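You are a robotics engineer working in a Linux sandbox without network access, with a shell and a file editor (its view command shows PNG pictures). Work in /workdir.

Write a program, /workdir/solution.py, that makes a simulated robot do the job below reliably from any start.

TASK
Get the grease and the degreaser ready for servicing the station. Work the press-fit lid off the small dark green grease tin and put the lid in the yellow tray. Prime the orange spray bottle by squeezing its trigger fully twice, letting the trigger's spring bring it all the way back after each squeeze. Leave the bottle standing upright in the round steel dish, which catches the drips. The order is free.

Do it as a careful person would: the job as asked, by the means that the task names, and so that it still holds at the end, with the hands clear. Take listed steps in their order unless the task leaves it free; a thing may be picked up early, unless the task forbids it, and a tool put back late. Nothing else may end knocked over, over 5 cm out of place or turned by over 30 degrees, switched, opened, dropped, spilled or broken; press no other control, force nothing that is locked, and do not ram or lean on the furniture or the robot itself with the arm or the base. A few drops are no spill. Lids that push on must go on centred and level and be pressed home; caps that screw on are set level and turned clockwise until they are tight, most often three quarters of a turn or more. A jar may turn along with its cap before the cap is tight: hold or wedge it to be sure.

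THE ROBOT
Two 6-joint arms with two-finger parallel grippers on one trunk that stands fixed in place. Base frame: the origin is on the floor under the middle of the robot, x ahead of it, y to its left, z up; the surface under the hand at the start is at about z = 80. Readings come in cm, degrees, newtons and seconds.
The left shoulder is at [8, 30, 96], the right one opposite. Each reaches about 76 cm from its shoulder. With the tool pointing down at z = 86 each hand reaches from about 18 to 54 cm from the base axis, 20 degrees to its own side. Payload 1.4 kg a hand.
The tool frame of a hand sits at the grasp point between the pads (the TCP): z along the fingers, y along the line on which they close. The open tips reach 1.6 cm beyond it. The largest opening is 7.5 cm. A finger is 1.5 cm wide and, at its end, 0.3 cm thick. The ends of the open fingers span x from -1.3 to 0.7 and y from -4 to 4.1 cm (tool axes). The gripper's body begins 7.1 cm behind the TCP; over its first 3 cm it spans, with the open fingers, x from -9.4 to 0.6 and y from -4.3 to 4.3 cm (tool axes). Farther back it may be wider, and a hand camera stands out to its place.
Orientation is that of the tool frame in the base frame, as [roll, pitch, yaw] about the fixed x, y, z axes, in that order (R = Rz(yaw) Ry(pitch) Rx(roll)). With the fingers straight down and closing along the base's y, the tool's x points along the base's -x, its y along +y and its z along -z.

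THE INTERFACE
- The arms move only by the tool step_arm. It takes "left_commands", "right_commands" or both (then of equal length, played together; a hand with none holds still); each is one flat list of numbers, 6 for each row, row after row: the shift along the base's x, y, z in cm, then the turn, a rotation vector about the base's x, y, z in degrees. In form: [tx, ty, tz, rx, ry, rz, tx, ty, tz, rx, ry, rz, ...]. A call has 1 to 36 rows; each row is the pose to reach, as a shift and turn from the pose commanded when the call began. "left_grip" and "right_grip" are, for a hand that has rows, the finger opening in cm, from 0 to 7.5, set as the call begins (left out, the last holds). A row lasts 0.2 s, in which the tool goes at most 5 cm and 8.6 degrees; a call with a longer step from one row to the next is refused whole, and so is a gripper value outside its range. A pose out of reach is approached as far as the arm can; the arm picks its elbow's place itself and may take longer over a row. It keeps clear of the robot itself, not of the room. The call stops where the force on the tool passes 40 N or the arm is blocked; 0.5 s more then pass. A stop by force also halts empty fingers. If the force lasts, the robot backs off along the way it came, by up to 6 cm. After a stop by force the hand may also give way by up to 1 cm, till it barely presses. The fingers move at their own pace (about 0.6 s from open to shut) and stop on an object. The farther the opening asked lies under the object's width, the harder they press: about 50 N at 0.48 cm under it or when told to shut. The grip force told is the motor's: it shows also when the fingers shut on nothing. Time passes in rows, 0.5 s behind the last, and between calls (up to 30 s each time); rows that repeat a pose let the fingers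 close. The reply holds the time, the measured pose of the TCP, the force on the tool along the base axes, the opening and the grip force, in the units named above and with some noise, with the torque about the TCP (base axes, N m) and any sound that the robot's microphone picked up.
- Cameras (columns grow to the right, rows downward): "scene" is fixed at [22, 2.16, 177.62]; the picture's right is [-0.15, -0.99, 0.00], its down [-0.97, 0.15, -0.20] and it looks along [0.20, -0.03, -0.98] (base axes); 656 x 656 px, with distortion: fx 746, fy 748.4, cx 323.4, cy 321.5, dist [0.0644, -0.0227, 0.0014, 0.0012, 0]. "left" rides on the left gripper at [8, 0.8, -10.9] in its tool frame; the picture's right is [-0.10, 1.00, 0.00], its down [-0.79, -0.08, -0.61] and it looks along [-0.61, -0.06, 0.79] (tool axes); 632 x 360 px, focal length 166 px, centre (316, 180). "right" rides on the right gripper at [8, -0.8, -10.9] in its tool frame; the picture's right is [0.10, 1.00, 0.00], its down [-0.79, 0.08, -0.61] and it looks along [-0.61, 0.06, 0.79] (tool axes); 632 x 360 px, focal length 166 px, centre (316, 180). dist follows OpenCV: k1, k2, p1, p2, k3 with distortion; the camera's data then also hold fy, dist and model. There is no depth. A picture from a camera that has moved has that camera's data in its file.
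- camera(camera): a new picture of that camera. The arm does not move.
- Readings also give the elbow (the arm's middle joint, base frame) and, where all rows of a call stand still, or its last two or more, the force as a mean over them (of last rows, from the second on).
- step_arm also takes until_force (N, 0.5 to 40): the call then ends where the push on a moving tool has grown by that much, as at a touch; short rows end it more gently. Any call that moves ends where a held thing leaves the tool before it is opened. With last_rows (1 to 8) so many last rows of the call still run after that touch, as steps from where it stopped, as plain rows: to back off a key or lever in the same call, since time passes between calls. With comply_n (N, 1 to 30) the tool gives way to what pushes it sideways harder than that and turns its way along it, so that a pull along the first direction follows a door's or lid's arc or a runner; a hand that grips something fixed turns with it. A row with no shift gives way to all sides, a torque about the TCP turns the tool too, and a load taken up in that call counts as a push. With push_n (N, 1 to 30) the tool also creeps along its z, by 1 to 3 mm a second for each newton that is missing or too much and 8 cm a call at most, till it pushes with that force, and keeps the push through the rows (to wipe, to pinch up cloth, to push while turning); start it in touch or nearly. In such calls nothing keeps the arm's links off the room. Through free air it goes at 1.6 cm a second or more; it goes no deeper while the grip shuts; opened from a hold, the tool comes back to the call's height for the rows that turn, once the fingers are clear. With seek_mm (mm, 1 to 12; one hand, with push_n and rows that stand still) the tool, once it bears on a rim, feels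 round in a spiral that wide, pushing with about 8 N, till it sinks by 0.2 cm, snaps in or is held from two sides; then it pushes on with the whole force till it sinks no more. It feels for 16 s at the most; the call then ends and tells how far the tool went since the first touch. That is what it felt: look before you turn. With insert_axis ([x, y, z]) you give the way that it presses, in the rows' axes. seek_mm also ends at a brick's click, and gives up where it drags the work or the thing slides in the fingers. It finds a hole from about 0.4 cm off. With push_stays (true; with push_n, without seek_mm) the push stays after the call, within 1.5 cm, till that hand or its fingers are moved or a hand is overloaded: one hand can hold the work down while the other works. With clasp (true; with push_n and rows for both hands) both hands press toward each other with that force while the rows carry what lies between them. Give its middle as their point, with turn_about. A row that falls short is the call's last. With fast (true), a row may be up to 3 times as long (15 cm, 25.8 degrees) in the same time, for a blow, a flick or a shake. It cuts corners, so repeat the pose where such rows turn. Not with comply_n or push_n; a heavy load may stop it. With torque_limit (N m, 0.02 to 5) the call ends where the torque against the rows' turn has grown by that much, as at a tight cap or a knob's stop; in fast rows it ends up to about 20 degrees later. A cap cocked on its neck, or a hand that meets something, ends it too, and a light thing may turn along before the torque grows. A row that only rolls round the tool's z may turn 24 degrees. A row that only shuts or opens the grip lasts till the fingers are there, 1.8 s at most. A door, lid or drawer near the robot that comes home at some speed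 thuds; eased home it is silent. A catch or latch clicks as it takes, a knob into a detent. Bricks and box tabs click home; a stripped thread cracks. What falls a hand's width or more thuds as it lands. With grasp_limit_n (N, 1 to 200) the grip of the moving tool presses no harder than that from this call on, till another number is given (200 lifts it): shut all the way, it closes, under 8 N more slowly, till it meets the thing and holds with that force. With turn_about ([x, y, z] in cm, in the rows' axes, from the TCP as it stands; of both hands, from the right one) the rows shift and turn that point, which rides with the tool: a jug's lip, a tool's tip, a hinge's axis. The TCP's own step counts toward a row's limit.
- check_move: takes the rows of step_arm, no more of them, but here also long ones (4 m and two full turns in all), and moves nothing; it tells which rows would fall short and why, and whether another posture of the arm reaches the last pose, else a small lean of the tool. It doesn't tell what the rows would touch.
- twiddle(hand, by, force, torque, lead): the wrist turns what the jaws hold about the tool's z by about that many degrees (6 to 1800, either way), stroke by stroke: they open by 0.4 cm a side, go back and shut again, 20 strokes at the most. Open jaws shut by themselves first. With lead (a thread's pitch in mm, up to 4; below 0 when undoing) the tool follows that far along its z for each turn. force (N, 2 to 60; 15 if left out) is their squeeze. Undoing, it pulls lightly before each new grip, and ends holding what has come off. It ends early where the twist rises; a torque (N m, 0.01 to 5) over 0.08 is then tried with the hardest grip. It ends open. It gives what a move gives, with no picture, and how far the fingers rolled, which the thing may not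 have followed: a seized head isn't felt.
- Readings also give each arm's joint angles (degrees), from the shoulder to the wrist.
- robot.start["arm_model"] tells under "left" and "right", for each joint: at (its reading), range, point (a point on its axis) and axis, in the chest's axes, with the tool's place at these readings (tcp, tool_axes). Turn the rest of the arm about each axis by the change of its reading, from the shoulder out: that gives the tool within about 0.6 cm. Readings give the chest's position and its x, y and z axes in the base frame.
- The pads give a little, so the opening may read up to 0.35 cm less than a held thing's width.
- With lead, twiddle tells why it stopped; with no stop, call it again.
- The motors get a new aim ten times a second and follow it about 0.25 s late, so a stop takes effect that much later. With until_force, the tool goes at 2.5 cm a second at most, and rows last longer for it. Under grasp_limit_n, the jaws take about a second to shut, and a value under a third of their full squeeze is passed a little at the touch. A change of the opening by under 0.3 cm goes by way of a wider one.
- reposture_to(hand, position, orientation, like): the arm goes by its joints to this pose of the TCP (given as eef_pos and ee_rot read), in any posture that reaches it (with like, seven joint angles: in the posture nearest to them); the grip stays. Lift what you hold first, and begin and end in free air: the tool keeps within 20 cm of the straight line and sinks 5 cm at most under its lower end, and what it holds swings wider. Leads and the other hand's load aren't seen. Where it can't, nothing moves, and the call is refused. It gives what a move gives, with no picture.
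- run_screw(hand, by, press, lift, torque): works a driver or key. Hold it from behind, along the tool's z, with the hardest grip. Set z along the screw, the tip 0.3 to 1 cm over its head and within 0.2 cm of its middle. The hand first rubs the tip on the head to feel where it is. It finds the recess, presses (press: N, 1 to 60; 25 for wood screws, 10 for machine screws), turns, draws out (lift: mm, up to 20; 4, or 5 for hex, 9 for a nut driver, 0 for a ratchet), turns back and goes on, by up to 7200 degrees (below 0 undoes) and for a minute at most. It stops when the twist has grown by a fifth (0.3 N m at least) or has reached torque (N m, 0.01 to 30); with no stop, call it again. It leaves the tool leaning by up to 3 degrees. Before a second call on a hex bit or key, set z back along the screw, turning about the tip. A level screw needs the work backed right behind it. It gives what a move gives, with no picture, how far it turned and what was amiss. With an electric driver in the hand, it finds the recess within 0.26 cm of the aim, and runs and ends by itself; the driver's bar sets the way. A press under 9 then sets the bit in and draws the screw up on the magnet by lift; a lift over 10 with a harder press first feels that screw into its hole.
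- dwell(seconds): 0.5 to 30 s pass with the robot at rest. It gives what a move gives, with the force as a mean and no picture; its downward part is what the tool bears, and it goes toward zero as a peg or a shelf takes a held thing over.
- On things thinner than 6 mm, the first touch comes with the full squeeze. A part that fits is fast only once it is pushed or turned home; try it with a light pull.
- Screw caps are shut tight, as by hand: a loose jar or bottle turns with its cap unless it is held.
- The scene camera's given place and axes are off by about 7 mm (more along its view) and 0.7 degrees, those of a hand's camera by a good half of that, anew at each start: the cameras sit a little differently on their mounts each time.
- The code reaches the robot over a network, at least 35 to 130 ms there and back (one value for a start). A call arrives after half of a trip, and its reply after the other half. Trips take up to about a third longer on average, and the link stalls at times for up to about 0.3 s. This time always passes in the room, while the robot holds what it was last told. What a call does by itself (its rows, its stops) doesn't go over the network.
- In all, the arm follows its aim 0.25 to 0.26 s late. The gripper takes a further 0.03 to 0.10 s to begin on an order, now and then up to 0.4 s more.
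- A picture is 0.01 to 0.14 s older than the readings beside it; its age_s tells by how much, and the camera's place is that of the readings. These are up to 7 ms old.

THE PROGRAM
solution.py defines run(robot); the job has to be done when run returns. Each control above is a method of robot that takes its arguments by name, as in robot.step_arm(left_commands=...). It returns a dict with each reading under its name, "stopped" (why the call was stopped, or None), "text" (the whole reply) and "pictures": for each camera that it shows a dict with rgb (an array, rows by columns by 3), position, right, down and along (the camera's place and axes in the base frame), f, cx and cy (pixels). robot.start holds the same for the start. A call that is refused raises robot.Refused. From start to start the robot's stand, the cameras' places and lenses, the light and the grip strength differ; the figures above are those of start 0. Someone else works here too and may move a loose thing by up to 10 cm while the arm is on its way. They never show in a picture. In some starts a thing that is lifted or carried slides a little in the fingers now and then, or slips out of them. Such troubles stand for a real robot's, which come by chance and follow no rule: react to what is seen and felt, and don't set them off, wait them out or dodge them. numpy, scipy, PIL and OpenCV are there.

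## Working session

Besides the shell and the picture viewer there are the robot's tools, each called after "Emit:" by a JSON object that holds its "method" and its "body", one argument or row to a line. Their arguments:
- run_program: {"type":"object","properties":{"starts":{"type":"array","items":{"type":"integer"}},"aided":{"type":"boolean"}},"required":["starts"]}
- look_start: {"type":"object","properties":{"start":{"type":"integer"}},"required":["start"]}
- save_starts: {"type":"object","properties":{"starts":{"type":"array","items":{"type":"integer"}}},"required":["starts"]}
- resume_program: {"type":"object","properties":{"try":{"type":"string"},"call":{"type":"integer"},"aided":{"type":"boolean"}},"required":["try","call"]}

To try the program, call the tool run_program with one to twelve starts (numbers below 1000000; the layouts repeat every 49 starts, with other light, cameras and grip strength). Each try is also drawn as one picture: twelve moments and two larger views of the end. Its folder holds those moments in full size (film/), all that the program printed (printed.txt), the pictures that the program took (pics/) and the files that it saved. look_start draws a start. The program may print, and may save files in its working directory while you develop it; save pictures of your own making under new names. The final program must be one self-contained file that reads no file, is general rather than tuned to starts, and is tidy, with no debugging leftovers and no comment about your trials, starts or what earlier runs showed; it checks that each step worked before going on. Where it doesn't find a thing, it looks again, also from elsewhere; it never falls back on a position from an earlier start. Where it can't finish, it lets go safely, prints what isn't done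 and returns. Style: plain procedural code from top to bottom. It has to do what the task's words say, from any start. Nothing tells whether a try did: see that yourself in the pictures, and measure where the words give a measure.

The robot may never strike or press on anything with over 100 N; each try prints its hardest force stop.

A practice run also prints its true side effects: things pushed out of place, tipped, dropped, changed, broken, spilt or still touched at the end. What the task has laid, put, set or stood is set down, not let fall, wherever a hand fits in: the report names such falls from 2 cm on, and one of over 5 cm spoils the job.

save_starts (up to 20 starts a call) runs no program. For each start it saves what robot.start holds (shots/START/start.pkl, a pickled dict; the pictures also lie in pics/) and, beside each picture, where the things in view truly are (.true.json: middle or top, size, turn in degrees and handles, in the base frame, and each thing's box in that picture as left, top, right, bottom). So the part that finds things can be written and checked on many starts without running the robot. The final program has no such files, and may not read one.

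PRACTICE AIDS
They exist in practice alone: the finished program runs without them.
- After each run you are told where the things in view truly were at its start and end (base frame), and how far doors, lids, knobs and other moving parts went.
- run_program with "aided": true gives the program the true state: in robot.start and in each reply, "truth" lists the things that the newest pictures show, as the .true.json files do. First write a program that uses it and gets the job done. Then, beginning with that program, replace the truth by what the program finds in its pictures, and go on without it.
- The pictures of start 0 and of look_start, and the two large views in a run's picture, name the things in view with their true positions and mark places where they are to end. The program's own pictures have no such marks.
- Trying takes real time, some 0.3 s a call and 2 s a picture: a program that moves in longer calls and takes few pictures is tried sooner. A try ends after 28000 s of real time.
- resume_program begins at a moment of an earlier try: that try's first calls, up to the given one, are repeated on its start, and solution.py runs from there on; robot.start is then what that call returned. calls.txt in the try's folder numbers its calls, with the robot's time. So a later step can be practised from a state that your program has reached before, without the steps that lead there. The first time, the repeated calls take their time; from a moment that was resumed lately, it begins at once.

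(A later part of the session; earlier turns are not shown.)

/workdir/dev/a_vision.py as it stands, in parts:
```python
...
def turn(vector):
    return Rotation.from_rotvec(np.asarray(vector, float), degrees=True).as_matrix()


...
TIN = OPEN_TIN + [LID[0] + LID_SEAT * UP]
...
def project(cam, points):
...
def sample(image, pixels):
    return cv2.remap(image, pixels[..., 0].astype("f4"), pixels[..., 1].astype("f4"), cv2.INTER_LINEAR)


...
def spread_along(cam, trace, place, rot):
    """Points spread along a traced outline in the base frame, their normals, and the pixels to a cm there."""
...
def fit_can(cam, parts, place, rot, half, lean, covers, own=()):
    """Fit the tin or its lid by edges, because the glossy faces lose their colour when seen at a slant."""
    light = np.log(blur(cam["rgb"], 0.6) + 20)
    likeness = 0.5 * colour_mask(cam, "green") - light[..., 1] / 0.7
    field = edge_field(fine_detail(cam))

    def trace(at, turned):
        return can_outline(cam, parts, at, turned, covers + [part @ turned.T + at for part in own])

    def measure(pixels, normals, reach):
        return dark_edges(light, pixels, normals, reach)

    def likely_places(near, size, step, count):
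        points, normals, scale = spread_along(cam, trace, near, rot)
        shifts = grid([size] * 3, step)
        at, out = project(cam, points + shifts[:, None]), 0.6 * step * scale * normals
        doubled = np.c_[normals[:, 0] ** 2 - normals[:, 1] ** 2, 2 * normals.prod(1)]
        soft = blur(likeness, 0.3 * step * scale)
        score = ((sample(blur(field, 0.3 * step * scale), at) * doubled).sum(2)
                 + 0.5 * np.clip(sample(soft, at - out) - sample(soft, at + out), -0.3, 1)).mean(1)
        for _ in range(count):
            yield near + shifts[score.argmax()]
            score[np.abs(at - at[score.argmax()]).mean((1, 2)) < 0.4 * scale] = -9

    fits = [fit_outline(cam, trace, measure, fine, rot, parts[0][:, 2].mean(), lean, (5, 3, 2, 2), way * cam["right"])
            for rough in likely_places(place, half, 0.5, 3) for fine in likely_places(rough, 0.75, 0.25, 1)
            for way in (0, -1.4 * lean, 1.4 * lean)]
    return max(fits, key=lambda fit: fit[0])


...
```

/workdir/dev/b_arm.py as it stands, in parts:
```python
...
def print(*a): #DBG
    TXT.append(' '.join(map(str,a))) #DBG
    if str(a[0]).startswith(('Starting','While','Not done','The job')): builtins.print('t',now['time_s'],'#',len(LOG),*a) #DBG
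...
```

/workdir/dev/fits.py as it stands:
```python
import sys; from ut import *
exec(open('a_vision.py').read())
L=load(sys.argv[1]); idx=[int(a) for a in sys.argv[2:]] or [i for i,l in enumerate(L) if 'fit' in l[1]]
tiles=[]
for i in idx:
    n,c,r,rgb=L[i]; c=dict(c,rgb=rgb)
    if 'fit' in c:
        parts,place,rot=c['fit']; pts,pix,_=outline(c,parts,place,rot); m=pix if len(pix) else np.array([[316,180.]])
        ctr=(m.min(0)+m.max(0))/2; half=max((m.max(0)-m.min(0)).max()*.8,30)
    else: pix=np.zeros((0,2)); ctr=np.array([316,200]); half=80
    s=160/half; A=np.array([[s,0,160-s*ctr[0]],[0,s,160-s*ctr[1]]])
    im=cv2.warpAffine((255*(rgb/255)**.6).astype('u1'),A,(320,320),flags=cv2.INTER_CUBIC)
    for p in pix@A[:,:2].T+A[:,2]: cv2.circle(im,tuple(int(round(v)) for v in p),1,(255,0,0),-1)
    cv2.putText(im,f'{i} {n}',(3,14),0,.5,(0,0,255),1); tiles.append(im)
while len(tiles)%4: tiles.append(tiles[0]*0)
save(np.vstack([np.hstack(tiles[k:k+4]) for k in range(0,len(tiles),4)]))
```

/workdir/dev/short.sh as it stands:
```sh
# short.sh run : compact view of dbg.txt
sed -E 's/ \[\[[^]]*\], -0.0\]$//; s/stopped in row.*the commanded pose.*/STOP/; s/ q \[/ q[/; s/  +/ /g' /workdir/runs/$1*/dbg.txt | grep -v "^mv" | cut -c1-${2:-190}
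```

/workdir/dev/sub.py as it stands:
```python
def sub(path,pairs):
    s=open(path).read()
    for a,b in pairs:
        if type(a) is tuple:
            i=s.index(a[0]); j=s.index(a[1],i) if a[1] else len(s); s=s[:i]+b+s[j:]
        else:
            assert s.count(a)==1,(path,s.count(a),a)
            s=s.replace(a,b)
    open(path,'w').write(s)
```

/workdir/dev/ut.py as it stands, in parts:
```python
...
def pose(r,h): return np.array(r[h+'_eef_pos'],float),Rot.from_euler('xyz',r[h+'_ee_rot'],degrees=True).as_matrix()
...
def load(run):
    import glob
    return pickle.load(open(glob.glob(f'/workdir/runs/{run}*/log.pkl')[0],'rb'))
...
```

View /workdir/z.png

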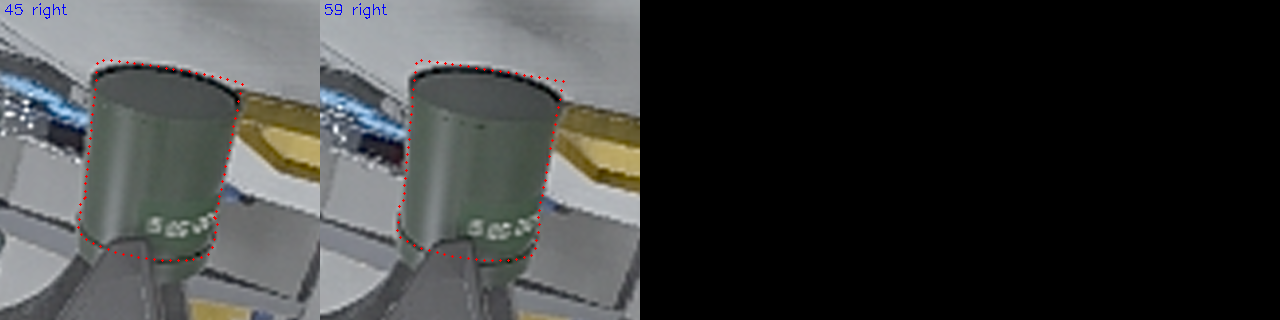

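```bash
cd /workdir/dev; python3 fits.py 038_start9 51 57 58 59 60 62 66 67; grep -A3 -B8 "heard: pop" /workdir/runs/038_start9/dbg.txt | cut -c1-200 | head -30
```

```text
mv r 193.7 n 1 by [-0.22  0.07  0.06] [0.1 0.2 0.3] lag [-0.3  0.1 -0.3 -0.1  0.8 -0. ] p [51.35  9.4  84.26] q [36.8, 46.5, 91.0, -16.4, 74.7, 0.6] w 7.5
mv r 194.6 n 1 by [ 0.04 -0.04  0.2 ] [ 0.3 -0.2  0.1] lag [-0.2  0.1 -0.1  0.2  0.5  0.1] p [51.32  9.37 84.22] q [36.7, 46.5, 91.1, -16.5, 74.6, 0.6] w 7.5
mv r 195.4 n 1 by [ 0.07 -0.01  0.24] [ 0.4 -0.2  0.1] lag [-0.2  0.1  0.1  0.4  0.   0.4] p [51.34  9.35 84.25] q [36.7, 46.5, 91.1, -16.5, 74.6, 0.9] w 7.5
see#56 t 195.4 r tin [52.52 11.07 81.98] [22.16 15.02] -40 | 0.65 d 0.2 tip [-0.12 -1.29  0.99] w 7.5 [[53.2, 10.9, 84.1], -86.0, 26]
mv r 197.1 n 2 by [ 1.1   1.28 -0.73] [ 0.  -0.6  0.3] lag [-0.2  0.1 -0.7 -0.3  0.6  0.1] p [52.41 10.64 84.33] q [37.0, 49.3, 86.6, -16.1, 74.5, 0.7] w 7.5
mv r 197.9 n 1 by [ 0.03 -0.01 -0.81] [-0.7  0.6 -0.2] lag [-0.1  0.2 -0.5 -0.4  0.4 -0.1] p [52.34 10.57 83.27] q [37.0, 50.6, 85.9, -15.6, 74.5, 0.7] w 7.5
mv r 198.7 n 1 by [0.1  0.06 0.25] [-0.  -0.3 -0.2] lag [-0.1  0.2 -0.5 -0.4  0.1 -0.3] p [52.48 10.68 83.54] q [37.0, 50.6, 85.4, -15.2, 74.5, 0.7] w 7.5
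see#57 t 198.7 r tin [52.32 11.13 82.09] [22.57 15.59] -40 | 0.75 d 0.2 tip [0.19 0.7  1.15] w 7.5 [[53.2, 10.9, 84.1], -86.0, 26]
note       r t 202.3 p [52.33, 10.59, 83.21] F [-1.0, -0.8, 1.5] w 4.36 36.4 q [37, 51, 85, -14, 75, 0]  ['heard: pop']
mv r 202.3 n 1 by [0. 0. 0.] [0 0 0] lag [ 0.1  0.2 -0.2  0.3 -0.3 -0.2] p [52.33 10.59 83.21] q [37.1, 50.8, 85.3, -14.4, 74.8, 0.5] w 4.36
grip       r t 202.3 p [52.33, 10.59, 83.21] F [-1.0, -0.8, 1.5] w 4.36 36.4 q [37, 51, 85, -14, 75, 0]  ['heard: pop']
see#58 t 202.3 r tin [52.29 10.89 81.8 ] [22.65 16.37] -40 | 0.88 d 0.4 tip [0.02 0.74 1.09] w 4.36 [[53.2, 10.8, 83.8], -86.0, 27]
see#59 t 202.3 l tin [52.27 10.72 81.85] [20.89 18.39] -39 | 0.91 d 0.9 tip [0.74 0.16 3.3 ] w 4.62 [[53.2, 10.8, 83.8], -86.0, 27]
mv l 204.7 n 1 by [0. 0. 0.] [0 0 0] lag [-0.2 -0.5  0.8 -0.6 -0.  -0.1] p [54.27 12.83 85.9 ] q [9.7, 56.8, 52.9, 55.7, 54.4, -14.6] w 6.3
```

View /workdir/z.png

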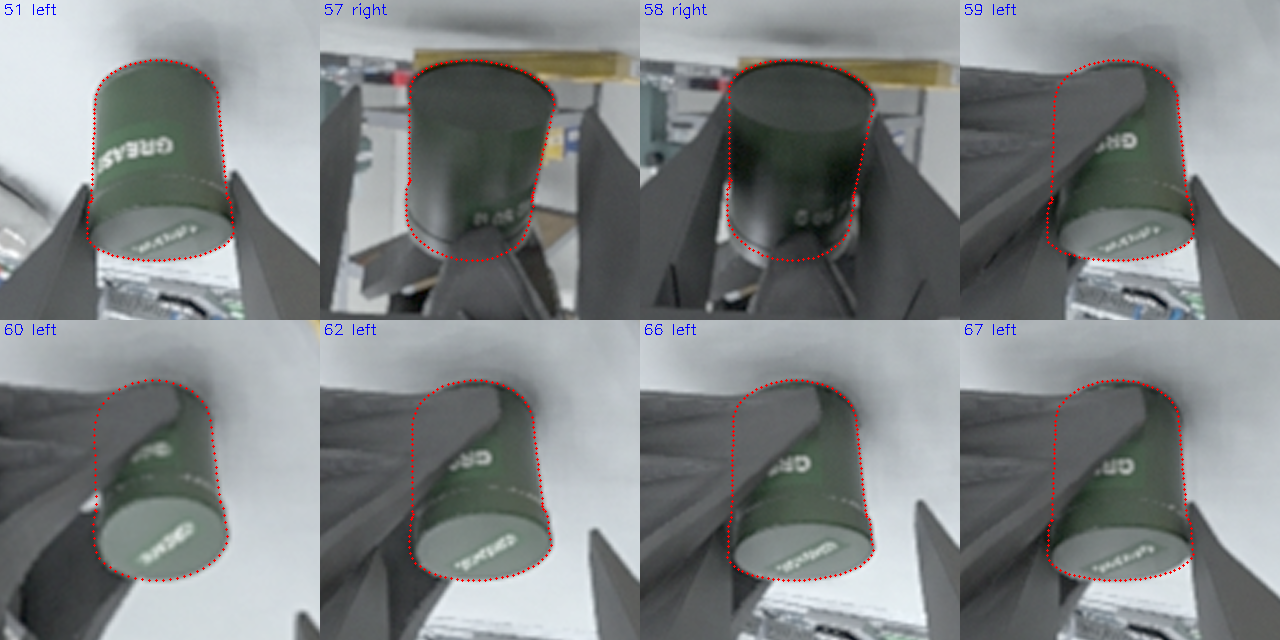

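```bash
cd /workdir/dev; sh short.sh 038_start11 175 | awk '/grip l/{f=1} f' | grep -v "^find" | head -64
```

```text
grip l t 154.7 p [53.21, 8.41, 85.07] F [-4.9, 2.6, 0.3] w 4.6 33.2 q[24, 50, 63, 45, 86, -11] 
see#44 t 154.7 l tin [53.49 8.3 79.94] [-1.12 -1.32] -36 | 0.81 d 0.1 tip [0.31 0.06 3.65] w 4.6 [[53.2, 9.0, 82.5], -90.0, 0]
see#45 t 160.5 l tin [51.48 8.35 81.91] [ 6.52 25.57] -30 | 0.81 d 0.0 tip [0.29 0.06 3.68] w 4.6 [[51.4, 10.0, 84.2], -84.0, 30]
see#46 t 163.4 r tin [51.45 11.32 83.44] [ 4.94 25.34] -30 | 0.71 d 3.3 tip [ 1.76 -8.41 -0.37] w 7.44 [[51.5, 10.0, 84.2], -84.0, 30]
see#47 t 166.2 r tin [51.24 10.62 83.33] [ 5.36 25.48] -30 | 0.70 d 0.7 tip [-0.21 -3.31 1.77] w 7.44 [[51.5, 10.0, 84.2], -84.0, 30]
see#48 t 169.0 r tin [51.59 10.52 83.48] [ 5.57 25.34] -30 | 0.63 d 0.4 tip [-0.48 -3.99 1.18] w 7.44 [[51.5, 10.0, 84.3], -84.0, 30]
see#49 t 173.3 r tin [51.11 10.37 83.46] [ 5.32 25.05] -30 | 0.65 d 0.5 tip [ 0.38 -0.99 1.4 ] w 7.44 [[51.5, 10.0, 84.3], -84.0, 30]
see#50 t 177.0 r tin [51.27 10.48 83.56] [ 5.06 24.71] -30 | 0.65 d 0.2 tip [-0.24 -1.52 0.95] w 7.44 [[51.6, 10.0, 84.3], -84.0, 30]
see#51 t 179.1 r tin [51.34 10.28 83.6 ] [ 5.91 25.25] -30 | 0.68 d 0.2 tip [-0.23 -1.36 1.37] w 7.44 [[51.6, 10.0, 84.4], -84.0, 30]
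see#52 t 182.4 r tin [51.05 10.23 83.47] [ 6.08 25.62] -30 | 0.71 d 0.3 tip [0.3 0.72 1.39] w 7.44 [[51.6, 10.1, 84.4], -84.0, 30]
see#53 t 186.1 r tin [51.11 10.2 83.61] [ 5.72 26.03] -30 | 0.76 d 0.2 tip [-0.18 0.65 0.57] w 7.44 [[51.6, 10.1, 84.4], -84.0, 30]
see#54 t 189.8 r tin [51.33 10.09 83.63] [ 5.74 25.74] -30 | 0.78 d 0.2 tip [-0.11 0.52 1.45] w 7.44 [[51.6, 10.1, 84.5], -84.0, 30]
see#55 t 193.5 r tin [51.34 9.98 83.57] [ 6.15 25.88] -30 | 0.71 d 0.1 tip [0.04 0.56 1.55] w 7.44 [[51.7, 10.1, 84.5], -84.0, 30]
grip r t 197.0 p [51.01, 9.93, 85.45] F [-1.2, -1.4, 1.3] w 4.32 32.6 q[39, 44, 94, -18, 76, -18] 
see#56 t 197.0 r tin [51.31 9.91 83.6 ] [ 5.69 25.95] -30 | 0.81 d 0.1 tip [0.03 0.65 1.54] w 4.32 [[51.7, 10.0, 84.5], -84.0, 30]
see#57 t 197.0 l tin [51.73 8.3 82.35] [ 6.02 26.01] -31 | 0.83 d 0.0 tip [0.31 0.07 3.65] w 4.6 [[51.7, 10.0, 84.5], -84.0, 30]
 gap 0.01 [-4.2, 0.5, -4.9] 4.59 4.34
note r t 204.4 p [50.96, 10.1, 85.68] F [-3.3, -3.0, 2.8] w 4.34 53.8 q[39, 44, 92, -15, 76, -18] ['heard: pop']
 gap 1.24 [1.5, -1.4, -3.2] 4.59 4.34
 gap 3.12 [-0.5, -1.3, -2.5] 4.59 4.34
 gap 4.68 [0.3, -0.5, -2.0] 4.59 4.34
popped r t 208.2 p [50.73, 9.66, 84.88] F [1.1, 1.4, 1.1] w 4.34 53.9 q[39, 44, 94, -18, 77, -18] 
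[[51.4, 9.8, 83.9], -84.0, 32]
see#59 t 211.5 l tray [51.98 23.07 79.45] [ 0.35 -0.03] -1 | 0.73 d 0.7 tip [ 0.31 -0.27 9.53] w 4.59 [[51.0, 23.0, 80.6], -90.0, 0]
lid down l t 218.2 p [51.63, 23.21, 82.2] F [2.2, -1.3, 2.4] w 4.59 53.9 q[8, 38, 92, 28, 90, 0] 
[[51.5, 23.3, 82.0], -62.0, 2]
see#61 t 223.6 r open tin [51.17 9.84 83.52] [ 6.33 25.49] -30 | 0.79 d 0.1 tip [0.02 0.74 1.55] w 4.34 [[51.8, 9.8, 84.4], -84.0, 31]
see#62 t 226.0 l open tin [52.22 8.04 81.68] [ 6.18 27.02] -31 | 0.91 d 0.9 tip [-2.96 -0.94 12.33] w 6.47 [[51.8, 9.9, 84.4], -84.0, 31]
see#63 t 228.8 l open tin [51.97 7.77 81.81] [ 6.2 27.05] -31 | 0.89 d 0.4 tip [-1.55 0.3 8.16] w 6.47 [[51.8, 9.9, 84.4], -84.0, 31]
 settle left [ 0.27 0.19 -0.4 ] [-0.26 0.25 -0.71]
see#64 t 232.8 l open tin [51.71 6.91 81.43] [ 6.83 27.97] -31 | 0.88 d 1.0 tip [-0.81 0.92 6.37] w 6.46 [[51.7, 9.2, 83.8], -84.0, 32]
 settle left [ 0.47 0.26 -0.08] [-0.47 0.7 -0.15]
see#65 t 236.5 l open tin [51.56 6.33 81.3 ] [ 7.71 28.48] -31 | 0.86 d 0.6 tip [-0.68 0.81 6.35] w 6.41 [[51.8, 8.9, 83.6], -84.0, 33]
see#66 t 240.1 l open tin [51.37 5.72 81.11] [ 8.41 29.11] -31 | 0.86 d 0.7 tip [-0.7 0.7 6.3] w 6.36 [[51.7, 8.5, 83.3], -83.0, 33]
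see#67 t 243.6 l open tin [51.19 5.44 81.07] [ 8.69 29.17] -31 | 0.89 d 0.3 tip [-0.63 0.49 6.11] w 6.33 [[51.8, 8.3, 83.3], -82.0, 33]
note l t 245.1 p [51.74, 10.02, 87.06] F [6.5, 19.0, 1.5] w 6.33 0.0 q[12, 43, 78, 34, 52, -6] ['left hand out of reach, approached as far as the arm can: row 2 (row 2: the ar
note l t 245.8 p [51.75, 10.01, 87.06] F [5.9, 18.6, 1.4] w 6.33 0.1 q[12, 43, 78, 34, 52, -6] ['left hand out of reach, approached as far as the arm can: row 1 (row 1: the ar
note l t 246.6 p [51.75, 10.0, 87.06] F [6.4, 20.2, 2.2] w 6.33 0.1 q[12, 43, 78, 34, 52, -6] ['left hand out of reach, approached as far as the arm can: row 1 (row 1: the arm
note l t 247.3 p [51.76, 9.98, 87.06] F [4.8, 19.6, 1.7] w 6.33 0.1 q[12, 43, 78, 34, 52, -6] ['left hand out of reach, approached as far as the arm can: row 1 (row 1: the arm
 settle left [0.25 1.46 1.49] [ 0.25 0.88 -0.84]
see#68 t 247.3 l open tin [51.39 5.14 81.07] [ 8.81 29.1 ] -32 | 0.88 d 0.4 tip [-0.6 0.48 6.13] w 6.33 [[51.9, 8.1, 83.3], -82.0, 33]
note l t 248.6 p [51.78, 9.97, 87.06] F [5.3, 19.4, 1.1] w 6.33 0.1 q[12, 43, 78, 34, 52, -6] ['left hand out of reach, approached as far as the arm can: row 1 (row 1: the arm
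note l t 249.4 p [51.75, 9.93, 87.05] F [3.2, 18.8, 0.3] w 6.33 0.1 q[12, 43, 78, 34, 52, -6] ['left hand out of reach, approached as far as the arm can: row 1 (row 1: the arm
note l t 250.1 p [51.76, 9.93, 87.05] F [4.4, 18.7, 1.9] w 6.33 0.1 q[12, 43, 78, 34, 52, -6] ['left hand out of reach, approached as far as the arm can: row 1 (row 1: the arm
note l t 250.9 p [51.76, 9.92, 87.05] F [4.1, 19.4, 0.7] w 6.33 0.1 q[12, 43, 78, 34, 52, -6] ['left hand out of reach, approached as far as the arm can: row 1 (row 1: the arm
 settle left [0.04 1.69 1.48] [ 0.44 0.78 -0.91]
see#69 t 250.9 l open tin [51.37 5.11 81.07] [ 9.04 29.14] -32 | 0.89 d 0.0 tip [-0.6 0.45 6.11] w 6.33 [[51.9, 8.1, 83.3], -82.0, 33]
note l t 252.3 p [51.79, 9.9, 87.08] F [3.6, 18.5, 1.3] w 6.33 0.0 q[12, 43, 78, 34, 52, -6] ['left hand out of reach, approached as far as the arm can: row 1 (row 1: the arm 
note l t 253.1 p [51.79, 9.89, 87.08] F [3.5, 19.3, 0.9] w 6.33 0.1 q[12, 43, 78, 34, 52, -6] ['left hand out of reach, approached as far as the arm can: row 1 (row 1: the arm
note l t 253.8 p [51.79, 9.89, 87.08] F [5.2, 18.5, 1.3] w 6.33 0.0 q[12, 43, 78, 34, 52, -6] ['left hand out of reach, approached as far as the arm can: row 1 (row 1: the arm
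note l t 254.5 p [51.79, 9.88, 87.08] F [5.0, 19.0, 0.9] w 6.33 0.0 q[12, 43, 78, 34, 52, -6] ['left hand out of reach, approached as far as the arm can: row 1 (row 1: the arm
 settle left [0.06 1.68 1.52] [ 0.47 0.99 -1.06]
see#70 t 254.5 l open tin [51.39 5.06 81.11] [ 9.16 29.3 ] -32 | 0.89 d 0.1 tip [-0.6 0.44 6.1 ] w 6.33 [[51.9, 8.0, 83.3], -82.0, 33]
note l t 255.8 p [51.8, 9.87, 87.08] F [3.0, 18.3, 1.2] w 6.33 0.1 q[12, 43, 78, 34, 52, -6] ['left hand out of reach, approached as far as the arm can: row 1 (row 1: the arm 
note l t 256.5 p [51.8, 9.86, 87.08] F [4.3, 19.5, 0.6] w 6.33 0.1 q[12, 43, 78, 34, 52, -6] ['left hand out of reach, approached as far as the arm can: row 1 (row 1: the arm 
note l t 257.3 p [51.8, 9.85, 87.08] F [4.8, 18.8, 1.5] w 6.33 0.1 q[12, 43, 78, 34, 52, -6] ['left hand out of reach, approached as far as the arm can: row 1 (row 1: the arm 
note l t 258.0 p [51.79, 9.83, 87.03] F [4.0, 18.9, 0.7] w 6.33 0.0 q[12, 43, 78, 34, 52, -6] ['left hand out of reach, approached as far as the arm can: row 1 (row 1: the arm
 settle left [0.03 1.67 1.43] [ 0.26 1.06 -1.07]
see#71 t 258.0 l open tin [51.39 5. 81.06] [ 9.2 29.3] -32 | 0.89 d 0.1 tip [-0.6 0.44 6.11] w 6.33 [[51.9, 8.0, 83.3], -82.0, 33]
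grip l t 261.9 p [50.44, 7.41, 87.26] F [5.8, 10.9, 2.7] w 0.18 33.0 q[15, 44, 77, 35, 50, -6] 
Starting a step anew: the left fingers missed the open tin
 l t 261.9 p [50.44, 7.41, 87.26] F [5.8, 10.9, 2.7] w 0.18 33.0 q[15, 44, 77, 35, 50, -6] 
 r t 261.9 p [51.12, 8.13, 84.18] F [-4.9, -10.0, 2.4] w 4.33 53.5 q[38, 44, 94, -16, 76, -19] 
('degreaser bottle', [[54.0, -19.1, 92.6], -64.0, 0]) ('grease tin', [[52.0, 7.9, 83.2], -85.0, 28]) ('grease tin lid', [[51.5, 23.4, 80.8], -62.0, 0])
```

```bash
cd /workdir/dev; grep -m2 "out of reach" /workdir/runs/038_start11/dbg.txt | cut -c1-600; ls /workdir/runs/038_start11/film; cat full.py sc.py; python3 full.py 038_start11 63 64 67 72
```

```text
note       l t 245.1 p [51.74, 10.02, 87.06] F [6.5, 19.0, 1.5] w 6.33 0.0 q [12, 43, 78, 34, 52, -6]  ['left hand out of reach, approached as far as the arm can: row 2 (row 2: the arm would meet the other arm; short by 0.6 cm and 0.0 degrees)']
note       l t 245.8 p [51.75, 10.01, 87.06] F [5.9, 18.6, 1.4] w 6.33 0.1 q [12, 43, 78, 34, 52, -6]  ['left hand out of reach, approached as far as the arm can: row 1 (row 1: the arm would meet the other arm; short by 0.7 cm and 0.0 degrees)']
00_0s.png
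01_30s.png
02_74s.png
03_106s.png
04_137s.png
05_216s.png
06_293s.png
07_384s.png
08_415s.png
09_453s.png
10_470s.png
11_470s.png
import sys; from ut import *
exec(open('a_vision.py').read())
L=load(sys.argv[1]); tiles=[]
for i in [int(a) for a in sys.argv[2:]]:
    n,c,r,rgb=L[i]; c=dict(c,rgb=rgb); im=(255*(rgb/255)**.8).astype('u1').copy()
    if 'fit' in c:
        for p in outline(c,*c['fit'])[1]: cv2.circle(im,tuple(int(round(v)) for v in p),1,(255,0,0),-1)
    if n=='scene': im=im[100:460,12:644].copy()
    cv2.putText(im,f'{i} {n}',(3,14),0,.5,(0,0,255),1); tiles.append(im)
while len(tiles)%2: tiles.append(tiles[0]*0)
save(np.vstack([np.hstack(tiles[k:k+2]) for k in range(0,len(tiles),2)]))
# crops of scene pictures: sc.py run:idx:x:y ...
import sys; from ut import *
exec(open('a_vision.py').read())
tiles=[]
for a in sys.argv[1:]:
    run,i,x,y,*h=a.split(':'); n,c,r,rgb=load(run)[int(i)]; c=dict(c,rgb=rgb); half=float(h[0]) if h else 90
    ctr=project(c,[float(x),float(y),86.]); s=160/half; A=np.array([[s,0,160-s*ctr[0]],[0,s,160-s*ctr[1]]])
    im=cv2.warpAffine(rgb,A,(320,320),flags=cv2.INTER_CUBIC); cv2.putText(im,a,(3,14),0,.45,(0,0,255),1); tiles.append(im)
while len(tiles)%4: tiles.append(tiles[0]*0)
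save(np.vstack([np.hstack(tiles[k:k+4]) for k in range(0,len(tiles),4)]))
```

View /workdir/z.png

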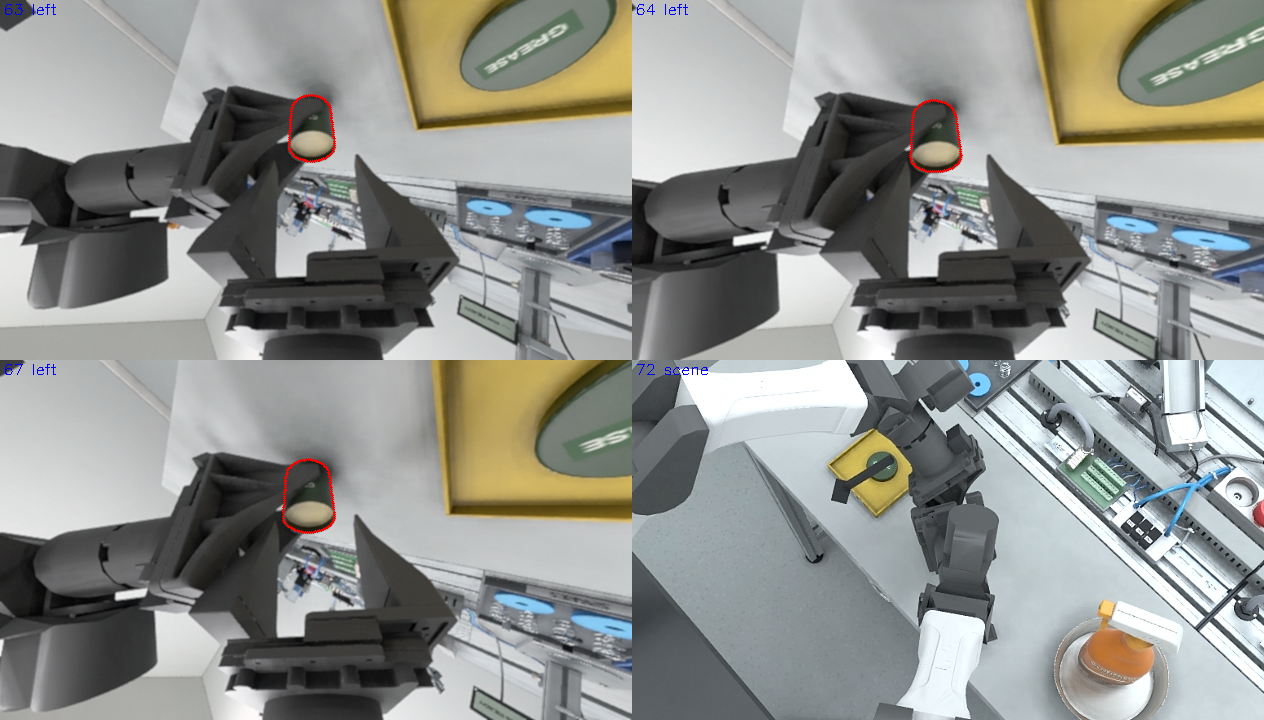

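```bash
cd /workdir/dev; cat > t_rel.py <<'E'
from ut import *; import glob,sys
for d in sorted(sum([glob.glob(f'/workdir/runs/{a}_*') for a in sys.argv[1:]],[])):
    try: L=pickle.load(open(d+'/log.pkl','rb'))
    except: continue
    R=None; out=None
    for i,(n,c,r,rgb) in enumerate(L):
        if 'fit' not in c or n=='scene' or len(c['fit'][0])>2 or len(c['fit'][0][0])!=64: continue
        _,p,t=c['fit']; P,T=pose(r,n); rel=(t.T@(P+1.6*T[:,2]-p),t.T@T)
        if n=='right' and 4.1<r['right_gripper_width']<4.6: R=rel
        if n=='left' and R is not None and 4.1<r['right_gripper_width']<4.6 and r['left_gripper_width']>5.3 and rel[0][2]<7:
            out=(i,R,rel,r['left_gripper_width'],r['left_force'])
        elif out is not None and n=='left' and r['left_gripper_width']<5:
            i,R_,l,w,F=out
            top=R_[0]+R_[1]@[-9.4,0,-8.7]; side=np.sign((l[1]@[0,1,0])[1]); b=l[0]+l[1]@[0.6,-side*(w/2+4),-8.1]
            print(d[14:],i,'R tip',R_[0],'z',R_[1][:,2]*57,'L tip',l[0],'z',l[1][:,2]*57,'top',top,'bulge',b,'gap %.1f'%(b[1]-top[1]),'F',F); out=None
E
python3 t_rel.py 018 020 038; grep -n "BY_THE_BODY =" c_main_0*.py
```

```text
018_start10 51 R tip [0.03 0.89 1.62] z [ 0.03 56.63  6.48] L tip [0.16 0.06 3.88] z [ 24.     0.01 -51.7 ] top [-0.11 -8.83  9.97] bulge [-3.8  -7.19 10.97] gap 1.6 F [-5.9, 0.3, -0.1]
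018_start10 60 R tip [0.03 0.78 1.95] z [ 0.13 55.92 11.06] L tip [0.02 0.14 3.98] z [ 24.35  -0.01 -51.54] top [-0.1  -9.58  9.48] bulge [-4.   -7.24 11.04] gap 2.3 F [0.7, 0.4, 2.4]
018_start11 77 R tip [-0.02  1.07  1.67] z [-0.24 56.56  7.06] L tip [0.15 0.12 3.87] z [ 23.96   0.05 -51.72] top [-0.11 -8.73  9.91] bulge [-3.79 -7.3  10.96] gap 1.4 F [-3.4, 0.8, -0.5]
018_start2 60 R tip [0.01 0.8  1.73] z [ 0.15 56.39  8.3 ] L tip [-0.02  0.    4.02] z [ 24.42  -0.04 -51.5 ] top [-0.03 -9.18  9.77] bulge [-4.05 -7.38 11.07] gap 1.8 F [0.6, 0.7, 1.3]
018_start4 57 R tip [-0.06  1.01  1.38] z [-0.59 56.41  8.14] L tip [0.11 0.07 3.86] z [ 24.24  -0.14 -51.59] top [ 0.02 -8.95  9.44] bulge [-3.87 -7.32 10.96] gap 1.6 F [0.6, 1.3, 1.7]
018_start5 61 R tip [-0.01  0.89  1.6 ] z [-0.27 56.52  7.37] L tip [ 0.   -0.02  3.93] z [ 24.17  -0.15 -51.62] top [-0.04 -8.95  9.79] bulge [-3.96 -7.41 11.04] gap 1.5 F [3.5, 0.1, 1.3]
018_start7 54 R tip [0.02 0.79 1.63] z [ 0.02 56.64  6.4 ] L tip [ 0.11 -0.02  4.02] z [ 24.34   0.09 -51.54] top [-0.03 -8.91  9.99] bulge [-3.9  -7.28 11.07] gap 1.6 F [-3.7, 0.9, -1.4]
018_start7 63 R tip [0.   0.75 1.62] z [-0.27 56.37  8.44] L tip [-0.04  0.05  3.91] z [ 24.3   -0.2  -51.56] top [-0.05 -9.25  9.63] bulge [-4.03 -7.31 11.01] gap 1.9 F [-3.5, 1.4, 0.9]
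018_start8 57 R tip [0.   0.86 1.58] z [ 0.31 56.57  6.99] L tip [0.17 0.05 3.8 ] z [ 24.16  -0.07 -51.63] top [-0.08 -8.93  9.84] bulge [-3.81 -7.32 10.89] gap 1.6 F [6.0, -1.3, 2.0]
020_start12 60 R tip [-0.05  0.93  1.46] z [-0.25 56.45  7.91] L tip [0.08 0.1  3.86] z [ 24.01   0.2  -51.7 ] top [ 0.04 -8.99  9.56] bulge [-3.91 -7.16 10.91] gap 1.8 F [-7.0, 0.4, -1.2]
020_start13 61 R tip [0.02 0.88 1.58] z [-0.23 56.53  7.31] L tip [0.02 0.05 4.07] z [ 30.21   0.06 -48.33] top [-0.08 -8.95  9.79] bulge [-4.81 -7.19 10.59] gap 1.8 F [-3.9, 2.5, 1.0]
020_start14 58 R tip [-0.03  0.68  2.13] z [-0.04 56.4   8.24] L tip [0.06 0.16 3.95] z [ 24.3    0.26 -51.56] top [-0.09 -9.29 10.17] bulge [-3.92 -7.11 10.99] gap 2.2 F [-7.6, 1.6, -1.0]
020_start16 62 R tip [-0.    1.07  1.74] z [-0.5  56.46  7.81] L tip [-0.06 -0.02  3.87] z [ 23.99  -0.2  -51.7 ] top [-0.02 -8.84  9.86] bulge [-4.02 -7.25 10.99] gap 1.6 F [-5.2, 0.3, -2.7]
020_start17 56 R tip [-0.01  0.91  1.44] z [ 0.13 56.39  8.35] L tip [0.16 0.12 3.92] z [ 23.96   0.49 -51.72] top [-0.11 -9.07  9.47] bulge [-3.74 -7.19 10.97] gap 1.9 F [-9.0, 1.3, -1.1]
020_start3 59 R tip [-0.05  0.85  1.45] z [ 0.08 56.8   4.76] L tip [0.14 0.15 3.86] z [ 31.28   0.51 -47.65] top [-0.05 -8.61 10.09] bulge [-4.84 -7.17 10.21] gap 1.4 F [-3.0, 1.2, 0.2]
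020_start9 80 R tip [0.05 0.7  1.57] z [ 0.24 56.5   7.56] L tip [-0.02  0.07  3.88] z [ 31.58   0.33 -47.45] top [-0.04 -9.16  9.74] bulge [-4.97 -7.21 10.26] gap 2.0 F [-6.7, -0.6, -0.2]
038_start11 71 R tip [0.02 0.74 1.55] z [ 0.28 56.95 -2.47] L tip [-0.6   0.44  6.11] z [ 22.72   0.64 -52.27] top [-0.12 -7.55 11.32] bulge [-4.33 -6.82 13.24] gap 0.7 F [4.0, 18.9, 0.7]
038_start20 65 R tip [-0.03  0.91  1.11] z [ 0.03 56.91 -3.16] L tip [0.79 0.44 4.39] z [ 20.51   1.01 -53.17] top [-0.   -7.26 10.98] bulge [-2.66 -6.9  11.61] gap 0.4 F [14.8, 13.7, 16.2]
038_start23 62 R tip [0.   0.8  1.21] z [-0.09 56.96 -2.26] L tip [0.22 0.45 4.05] z [ 23.08   0.34 -52.12] top [-0.02 -7.52 10.95] bulge [-3.58 -6.79 11.18] gap 0.7 F [4.1, 11.1, -3.5]
038_start24 90 R tip [-0.02  0.65  1.28] z [-0.14 56.97 -1.69] L tip [-0.01  0.09  3.81] z [ 19.27  -0.01 -53.65] top [-0.1  -7.77 10.93] bulge [-3.3  -7.15 11.24] gap 0.6 F [-6.0, 2.0, -0.4]
038_start25 65 R tip [0.01 0.75 1.16] z [ 0.25 56.98 -1.4 ] L tip [-0.45  1.    3.65] z [ 28.39   1.18 -49.41] top [-0.17 -7.72 10.77] bulge [-4.93 -6.35 10.25] gap 1.4 F [2.8, 17.1, -0.8]
038_start9 66 R tip [0.02 0.74 1.09] z [-0.2  56.95 -2.38] L tip [0.03 0.67 4.1 ] z [ 30.01   0.75 -48.45] top [ 0.13 -7.56 10.85] bulge [-4.72 -6.62 10.58] gap 0.9 F [13.9, 16.7, 3.0]
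c_main_018.py:244:BY_THE_BODY = 90, 97, 1.4, 0.7
c_main_020.py:255:BY_THE_BODY = 90, 97, 1.4, 0.7
c_main_024.py:252:BY_THE_BODY = 90, 87, 1.15, 0.55
c_main_037.py:261:BY_THE_BODY = 90, 87, 1.15, 0.55
```

```bash
cd /workdir/dev; for r in 020_start9 020_start11; do sh short.sh $r 175 | grep -B5 -A4 "Starting a step" | grep -v "^find" | head -11; echo; done; python3 t_sum.py 038; python3 - <<'E'
from ut import *
import glob
for d in sorted(glob.glob('/workdir/runs/038_*')+glob.glob('/workdir/runs/037_*')+glob.glob('/workdir/runs/024_*')):
    L=pickle.load(open(d+'/log.pkl','rb')); o=[]
    for n,c,r,rgb in L:
        if n=='right' and 'fit' in c and len(c['fit'][0])<=2:
            t=[x for x in r['truth'] if x['name']=='grease tin']
            if t and t[0].get('tilt',0)>15:
                _,p,R=c['fit']; mid=p+2.5*R[:,2]; o.append((c['position'][2]-mid[2]+t[0]['centre'][2]-80,r['right_force'][2]))
    if o: print(d[14:],np.array(sorted(o)[:3]).round(1).tolist())
E
```

```text
see#47 t 195.7 l tin [58.55 9.71 78.72] [ 6.04 -2. ] -21 | 0.78 d 0.2 tip [-0.29 0.01 3.83] w 7.51 [[58.2, 9.0, 82.5], -90.0, 0]
see#48 t 198.7 l tin [58.55 9.79 78.76] [ 6.17 -2.24] -21 | 0.83 d 0.1 tip [ 0.12 -0.1 3.85] w 7.51 [[58.2, 9.0, 82.5], -90.0, 0]
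grip l t 202.6 p [58.36, 9.89, 83.95] F [-0.9, -0.8, 0.9] w 4.61 36.3 q[21, 54, 59, 38, 89, 0] 
see#49 t 202.6 l tin [58.5 9.75 78.78] [ 6.06 -2.2 ] -21 | 0.81 d 0.1 tip [0.16 0.05 3.81] w 4.61 [[58.2, 9.0, 82.5], -90.0, 0]
note l t 207.1 p [56.2, 13.11, 88.96] F [0.2, -1.0, -1.1] w 0.44 0.0 q[10, 40, 79, 26, 61, -5] STOP
Starting a step anew: the left arm was stopped: STOP
 l t 207.1 p [56.2, 13.11, 88.96] F [0.2, -1.0, -1.1] w 0.44 0.0 q[10, 40, 79, 26, 61, -5] STOP
 r t 207.1 p [32.72, -34.16, 99.18] F [-0.3, 0.8, -0.2] w 7.52 0.0 q[-20, -59, 166, -7, 71, -4] STOP
('degreaser bottle', [[57.0, -21.4, 92.6], -93.0, 0]) ('grease tin', [[58.0, 11.3, 82.5], -95.0, 0]) ('grease tin lid', [[58.0, 11.3, 84.8], -95.0, 0])

see#46 t 189.9 l tin [53.66 8.55 80.04] [-0.44 -0.77] -22 | 0.81 d 0.2 tip [-0. 0.15 3.56] w 7.48 [[53.2, 9.0, 82.5], -90.0, 0]
see#47 t 192.8 l tin [53.64 8.38 80.11] [-0.35 -0.76] -21 | 0.82 d 0.2 tip [-0.03 0.18 3.88] w 7.48 [[53.2, 9.0, 82.5], -90.0, 0]
grip l t 196.4 p [52.84, 8.83, 85.34] F [0.7, -0.2, 0.2] w 4.6 32.9 q[25, 43, 75, 35, 92, 2] 
see#48 t 196.4 l tin [53.65 8.56 80.1 ] [-0.26 -0.83] -21 | 0.86 d 0.2 tip [-0.13 0.04 3.81] w 4.6 [[53.2, 9.2, 82.5], -90.0, 0]
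note l t 201.9 p [53.12, 11.45, 92.43] F [-7.5, -0.6, -0.6] w 0.63 0.1 q[9, 39, 75, 36, 47, -10] STOP
Starting a step anew: the left arm was stopped: STOP
 l t 201.9 p [53.12, 11.45, 92.43] F [-7.5, -0.6, -0.6] w 0.63 0.1 q[9, 39, 75, 36, 47, -10] STOP
 r t 201.9 p [32.86, -33.97, 99.75] F [-0.8, 0.5, -0.6] w 7.53 0.0 q[-20, -59, 166, -7, 70, -3] STOP
('degreaser bottle', [[51.2, -18.9, 92.6], -79.0, 0]) ('grease tin', [[44.6, 10.7, 82.3], 54.0, 89]) ('grease tin lid', [[42.8, 12.0, 82.3], 54.0, 89])
note l t 204.1 p [53.06, 11.77, 92.45] F [4.2, -0.8, -0.5] w 4.23 0.1 q[9, 39, 75, 37, 47, -10] ['heard: thud, thud']
--

038_start9 trig [0, 20, 0, 20, 0] 4.74c 5.16c | r3.23 l4.62 r4.36 l4.6 | pull 13 | gap -0.1..0.9 lean 26..89 lens 1.6 | up | lid | low 0.34 reach 7
038_start11 trig [0, 20, 0, 20, 0] 5.18c 5.26c | r3.24 l4.6 r4.32 l0.18 l0.02 l0.17 l4.36 | pull 4 | gap 0.6..2.9 lean 22..32 lens 3.0 | up | lid  82.0 2 | low 0.00 reach 79
038_start20 trig [0, 20, 0, 20, 0] 4.71c 5.14c | r3.24 l4.57 r4.33 l4.41 | pull 4 | gap 0.8..1.7 lean 30..31 lens 2.0 | up | lid  81.3 2 | low 0.65 reach 7
038_start23 trig [0, 20, 0, 20, 0] 4.89c 4.57c | r3.23 l4.59 r4.35 l4.42 | pull 5 | gap 0.7..1.4 lean 29..30 lens 2.1 | up | lid  81.8 3 | low 0.66 reach 1
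038_start24 trig [0, 20, 0, 20, 0] 4.7c 4.68c | r3.2 l4.56 l4.59 l4.55 r4.38 l4.37 | pull 6 | gap 1.3..2.2 lean 30..34 lens 2.4 | up | lid  81.9 2 | low 0.63 reach 0
038_start25 trig [0, 20, 0, 20, 0] 4.74c 5.14c | r3.25 l4.61 r4.41 l4.4 | pull 4 | gap 0.9..1.7 lean 28..31 lens 2.0 | up | lid  81.8 1 | low 0.59 reach 9
024_start15 [[2.7, 1.5], [2.7, 1.5], [2.9, -1.9]]
024_start18 [[0.5, 2.7], [0.7, -0.7], [0.7, -0.3]]
024_start19 [[2.2, 1.8], [2.3, 2.6], [2.5, 13.0]]
024_start20 [[1.9, 1.0], [2.5, -2.0], [3.1, 0.9]]
024_start22 [[2.3, 0.3], [2.6, 0.7], [2.7, 0.8]]
024_start4 [[2.1, 0.3], [2.1, -1.8], [2.1, 0.7]]
024_start9 [[1.2, 2.0], [1.2, 2.2], [1.2, -2.5]]
037_start11 [[1.7, -0.2], [2.0, -1.7], [2.2, 2.2]]
037_start18 [[0.9, 1.4], [1.0, 1.5], [1.2, -2.0]]
037_start21 [[2.6, -0.8], [2.9, 1.1], [3.0, -1.4]]
037_start22 [[2.1, -1.4], [2.5, 1.7], [2.7, -0.3]]
037_start9 [[0.8, -0.4], [0.9, 12.7], [0.9, 0.9]]
038_start11 [[1.6, -0.9], [2.1, 1.6], [2.3, -0.2]]
038_start20 [[2.7, 1.7], [2.8, 2.5], [3.4, 0.2]]
038_start23 [[3.2, 2.3], [3.2, 1.4], [3.3, 1.5]]
038_start24 [[3.5, -3.9], [3.7, 1.6], [3.7, -2.2]]
038_start25 [[2.6, -2.7], [2.7, -0.5], [2.7, 2.7]]
038_start9 [[1.4, 1.5], [1.5, -0.3], [2.4, -1.7]]
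```

```bash
cd /workdir/dev; nproc; cat > t_first.py <<'E'
from ut import *; import glob,sys
from multiprocessing import Pool
src=open(sys.argv[1] if len(sys.argv)>1 else 'a_vision.py').read(); exec(src)
def blades(r,h):
    place,rot=pose(r,h); c=np.array([[0.6,0,1.6],[-0.7,0,1.6],[0.6,0.25,1.6],[0.6,0,-6.5],[0.6,2.6,-5],[-7,0,-6.5],[-7,2.6,-6.5]])+[0,r[h+'_gripper_width']/2,0]
    return [c*[1,s,1]@rot.T+place for s in(-1,1)]
cases=[]
for d in sorted(sum([glob.glob(f'/workdir/runs/{a}_*') for a in ('018','020','024','037','038','039','040')],[])):
    try: L=pickle.load(open(d+'/log.pkl','rb'))
    except: continue
    last=None; first=[]
    for i,(n,c,r,rgb) in enumerate(L):
        if 'fit' not in c or len(c['fit'][0])!=2: continue
        if n=='left': last=c['fit']; new=True
        elif last is not None and r['left_gripper_width']<4.8:
            if r['right_gripper_width']>7 and new: first.append((i,last)); new=False
            elif r['right_gripper_width']<5 and first:
                for j,l in first:
                    own=[(b-l[1])@l[2] for b in blades(L[j][2],'left')]
                    cases.append((d[14:],j,dict(L[j][1],rgb=L[j][3]),l[1],l[2],blades(L[j][2],'right'),own,c['fit'][1],c['fit'][2]))
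                first=[]
def one(a):
    name,j,cam,p,R,cov,own,tp,tR=a; rng=np.random.default_rng(j); out=[]
    for k in range(6):
        q,Q=(p,R) if k==0 else (tp+rng.normal(0,1,3),turn(rng.normal(0,3.5,3))@tR)
        s,fp,fR=fit_can(cam,TIN,q,Q,3.5,5,cov,own)
        out.append((np.linalg.norm(fp+2.5*fR[:,2]-tp-2.5*tR[:,2]),np.degrees(np.arccos(min(1,fR[:,2]@tR[:,2]))),s))
    return np.array(out)
with Pool() as P: res=P.map(one,cases)
bad=0
for a,o in zip(cases,res):
    b=(o[:,0]>2.2)|(o[:,1]>5); bad+=b.sum()
    if b.any(): print(a[0],a[1],o[b].round(2).tolist(),'good',o[~b].mean(0) if (~b).any() else '')
print(len(cases),'cases, bad',bad,'median',np.median(np.vstack(res),0))
E
time python3 t_first.py
```

```text
2
024_start15 42 [[0.83, 11.86, 0.75]] good [0.38 0.38 0.73]
024_start19 45 [[1.29, 5.6, 0.72], [1.83, 5.38, 0.67], [1.37, 5.53, 0.71], [1.28, 5.31, 0.73]] good [1.32 4.82 0.72]
037_start9 48 [[1.17, 8.34, 0.64]] good [1.04 2.69 0.63]
038_start24 45 [[1.04, 13.2, 0.75]] good [0.69 0.55 0.72]
038_start24 59 [[1.35, 14.42, 0.75]] good [1.01 1.86 0.74]
35 cases, bad 8 median [1.07 1.   0.79]
real	2m7.779s
user	3m18.921s
sys	0m14.316s
```

```bash
cd /workdir/dev; cp a_vision.py a_try.py; python3 - <<'E'
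from sub import sub
sub('a_try.py',[('''            for way in (0, -1.4 * lean, 1.4 * lean)]
    return max(fits, key=lambda fit: fit[0])''','''            for way in (0, -1.4 * lean, 1.4 * lean)]
    return max(fits, key=lambda fit: fit[0] + 0.5 * contrast(*fit[1:]))'''),
('''    def likely_places(''','''    def contrast(at, turned):
        points, normals, _ = spread_along(cam, trace, at, turned)
        inside, outside = (sample(likeness, project(cam, points[None]) + way * normals) for way in (-2, 2))
        return np.clip(inside - outside, -0.3, 0.5).mean()

    def likely_places(''')])
E
time python3 t_first.py a_try.py
```

```text
024_start15 42 [[0.83, 11.86, 0.75]] good [0.38 0.38 0.73]
024_start19 45 [[1.29, 5.6, 0.72], [1.83, 5.38, 0.67], [1.35, 5.14, 0.71], [1.28, 5.31, 0.73]] good [1.32 4.82 0.72]
038_start24 45 [[1.04, 13.2, 0.75]] good [0.69 0.55 0.72]
038_start24 59 [[1.35, 14.42, 0.75]] good [1.01 1.86 0.74]
35 cases, bad 7 median [1.07 0.98 0.79]
real	2m9.101s
user	3m9.392s
sys	0m22.641s
```

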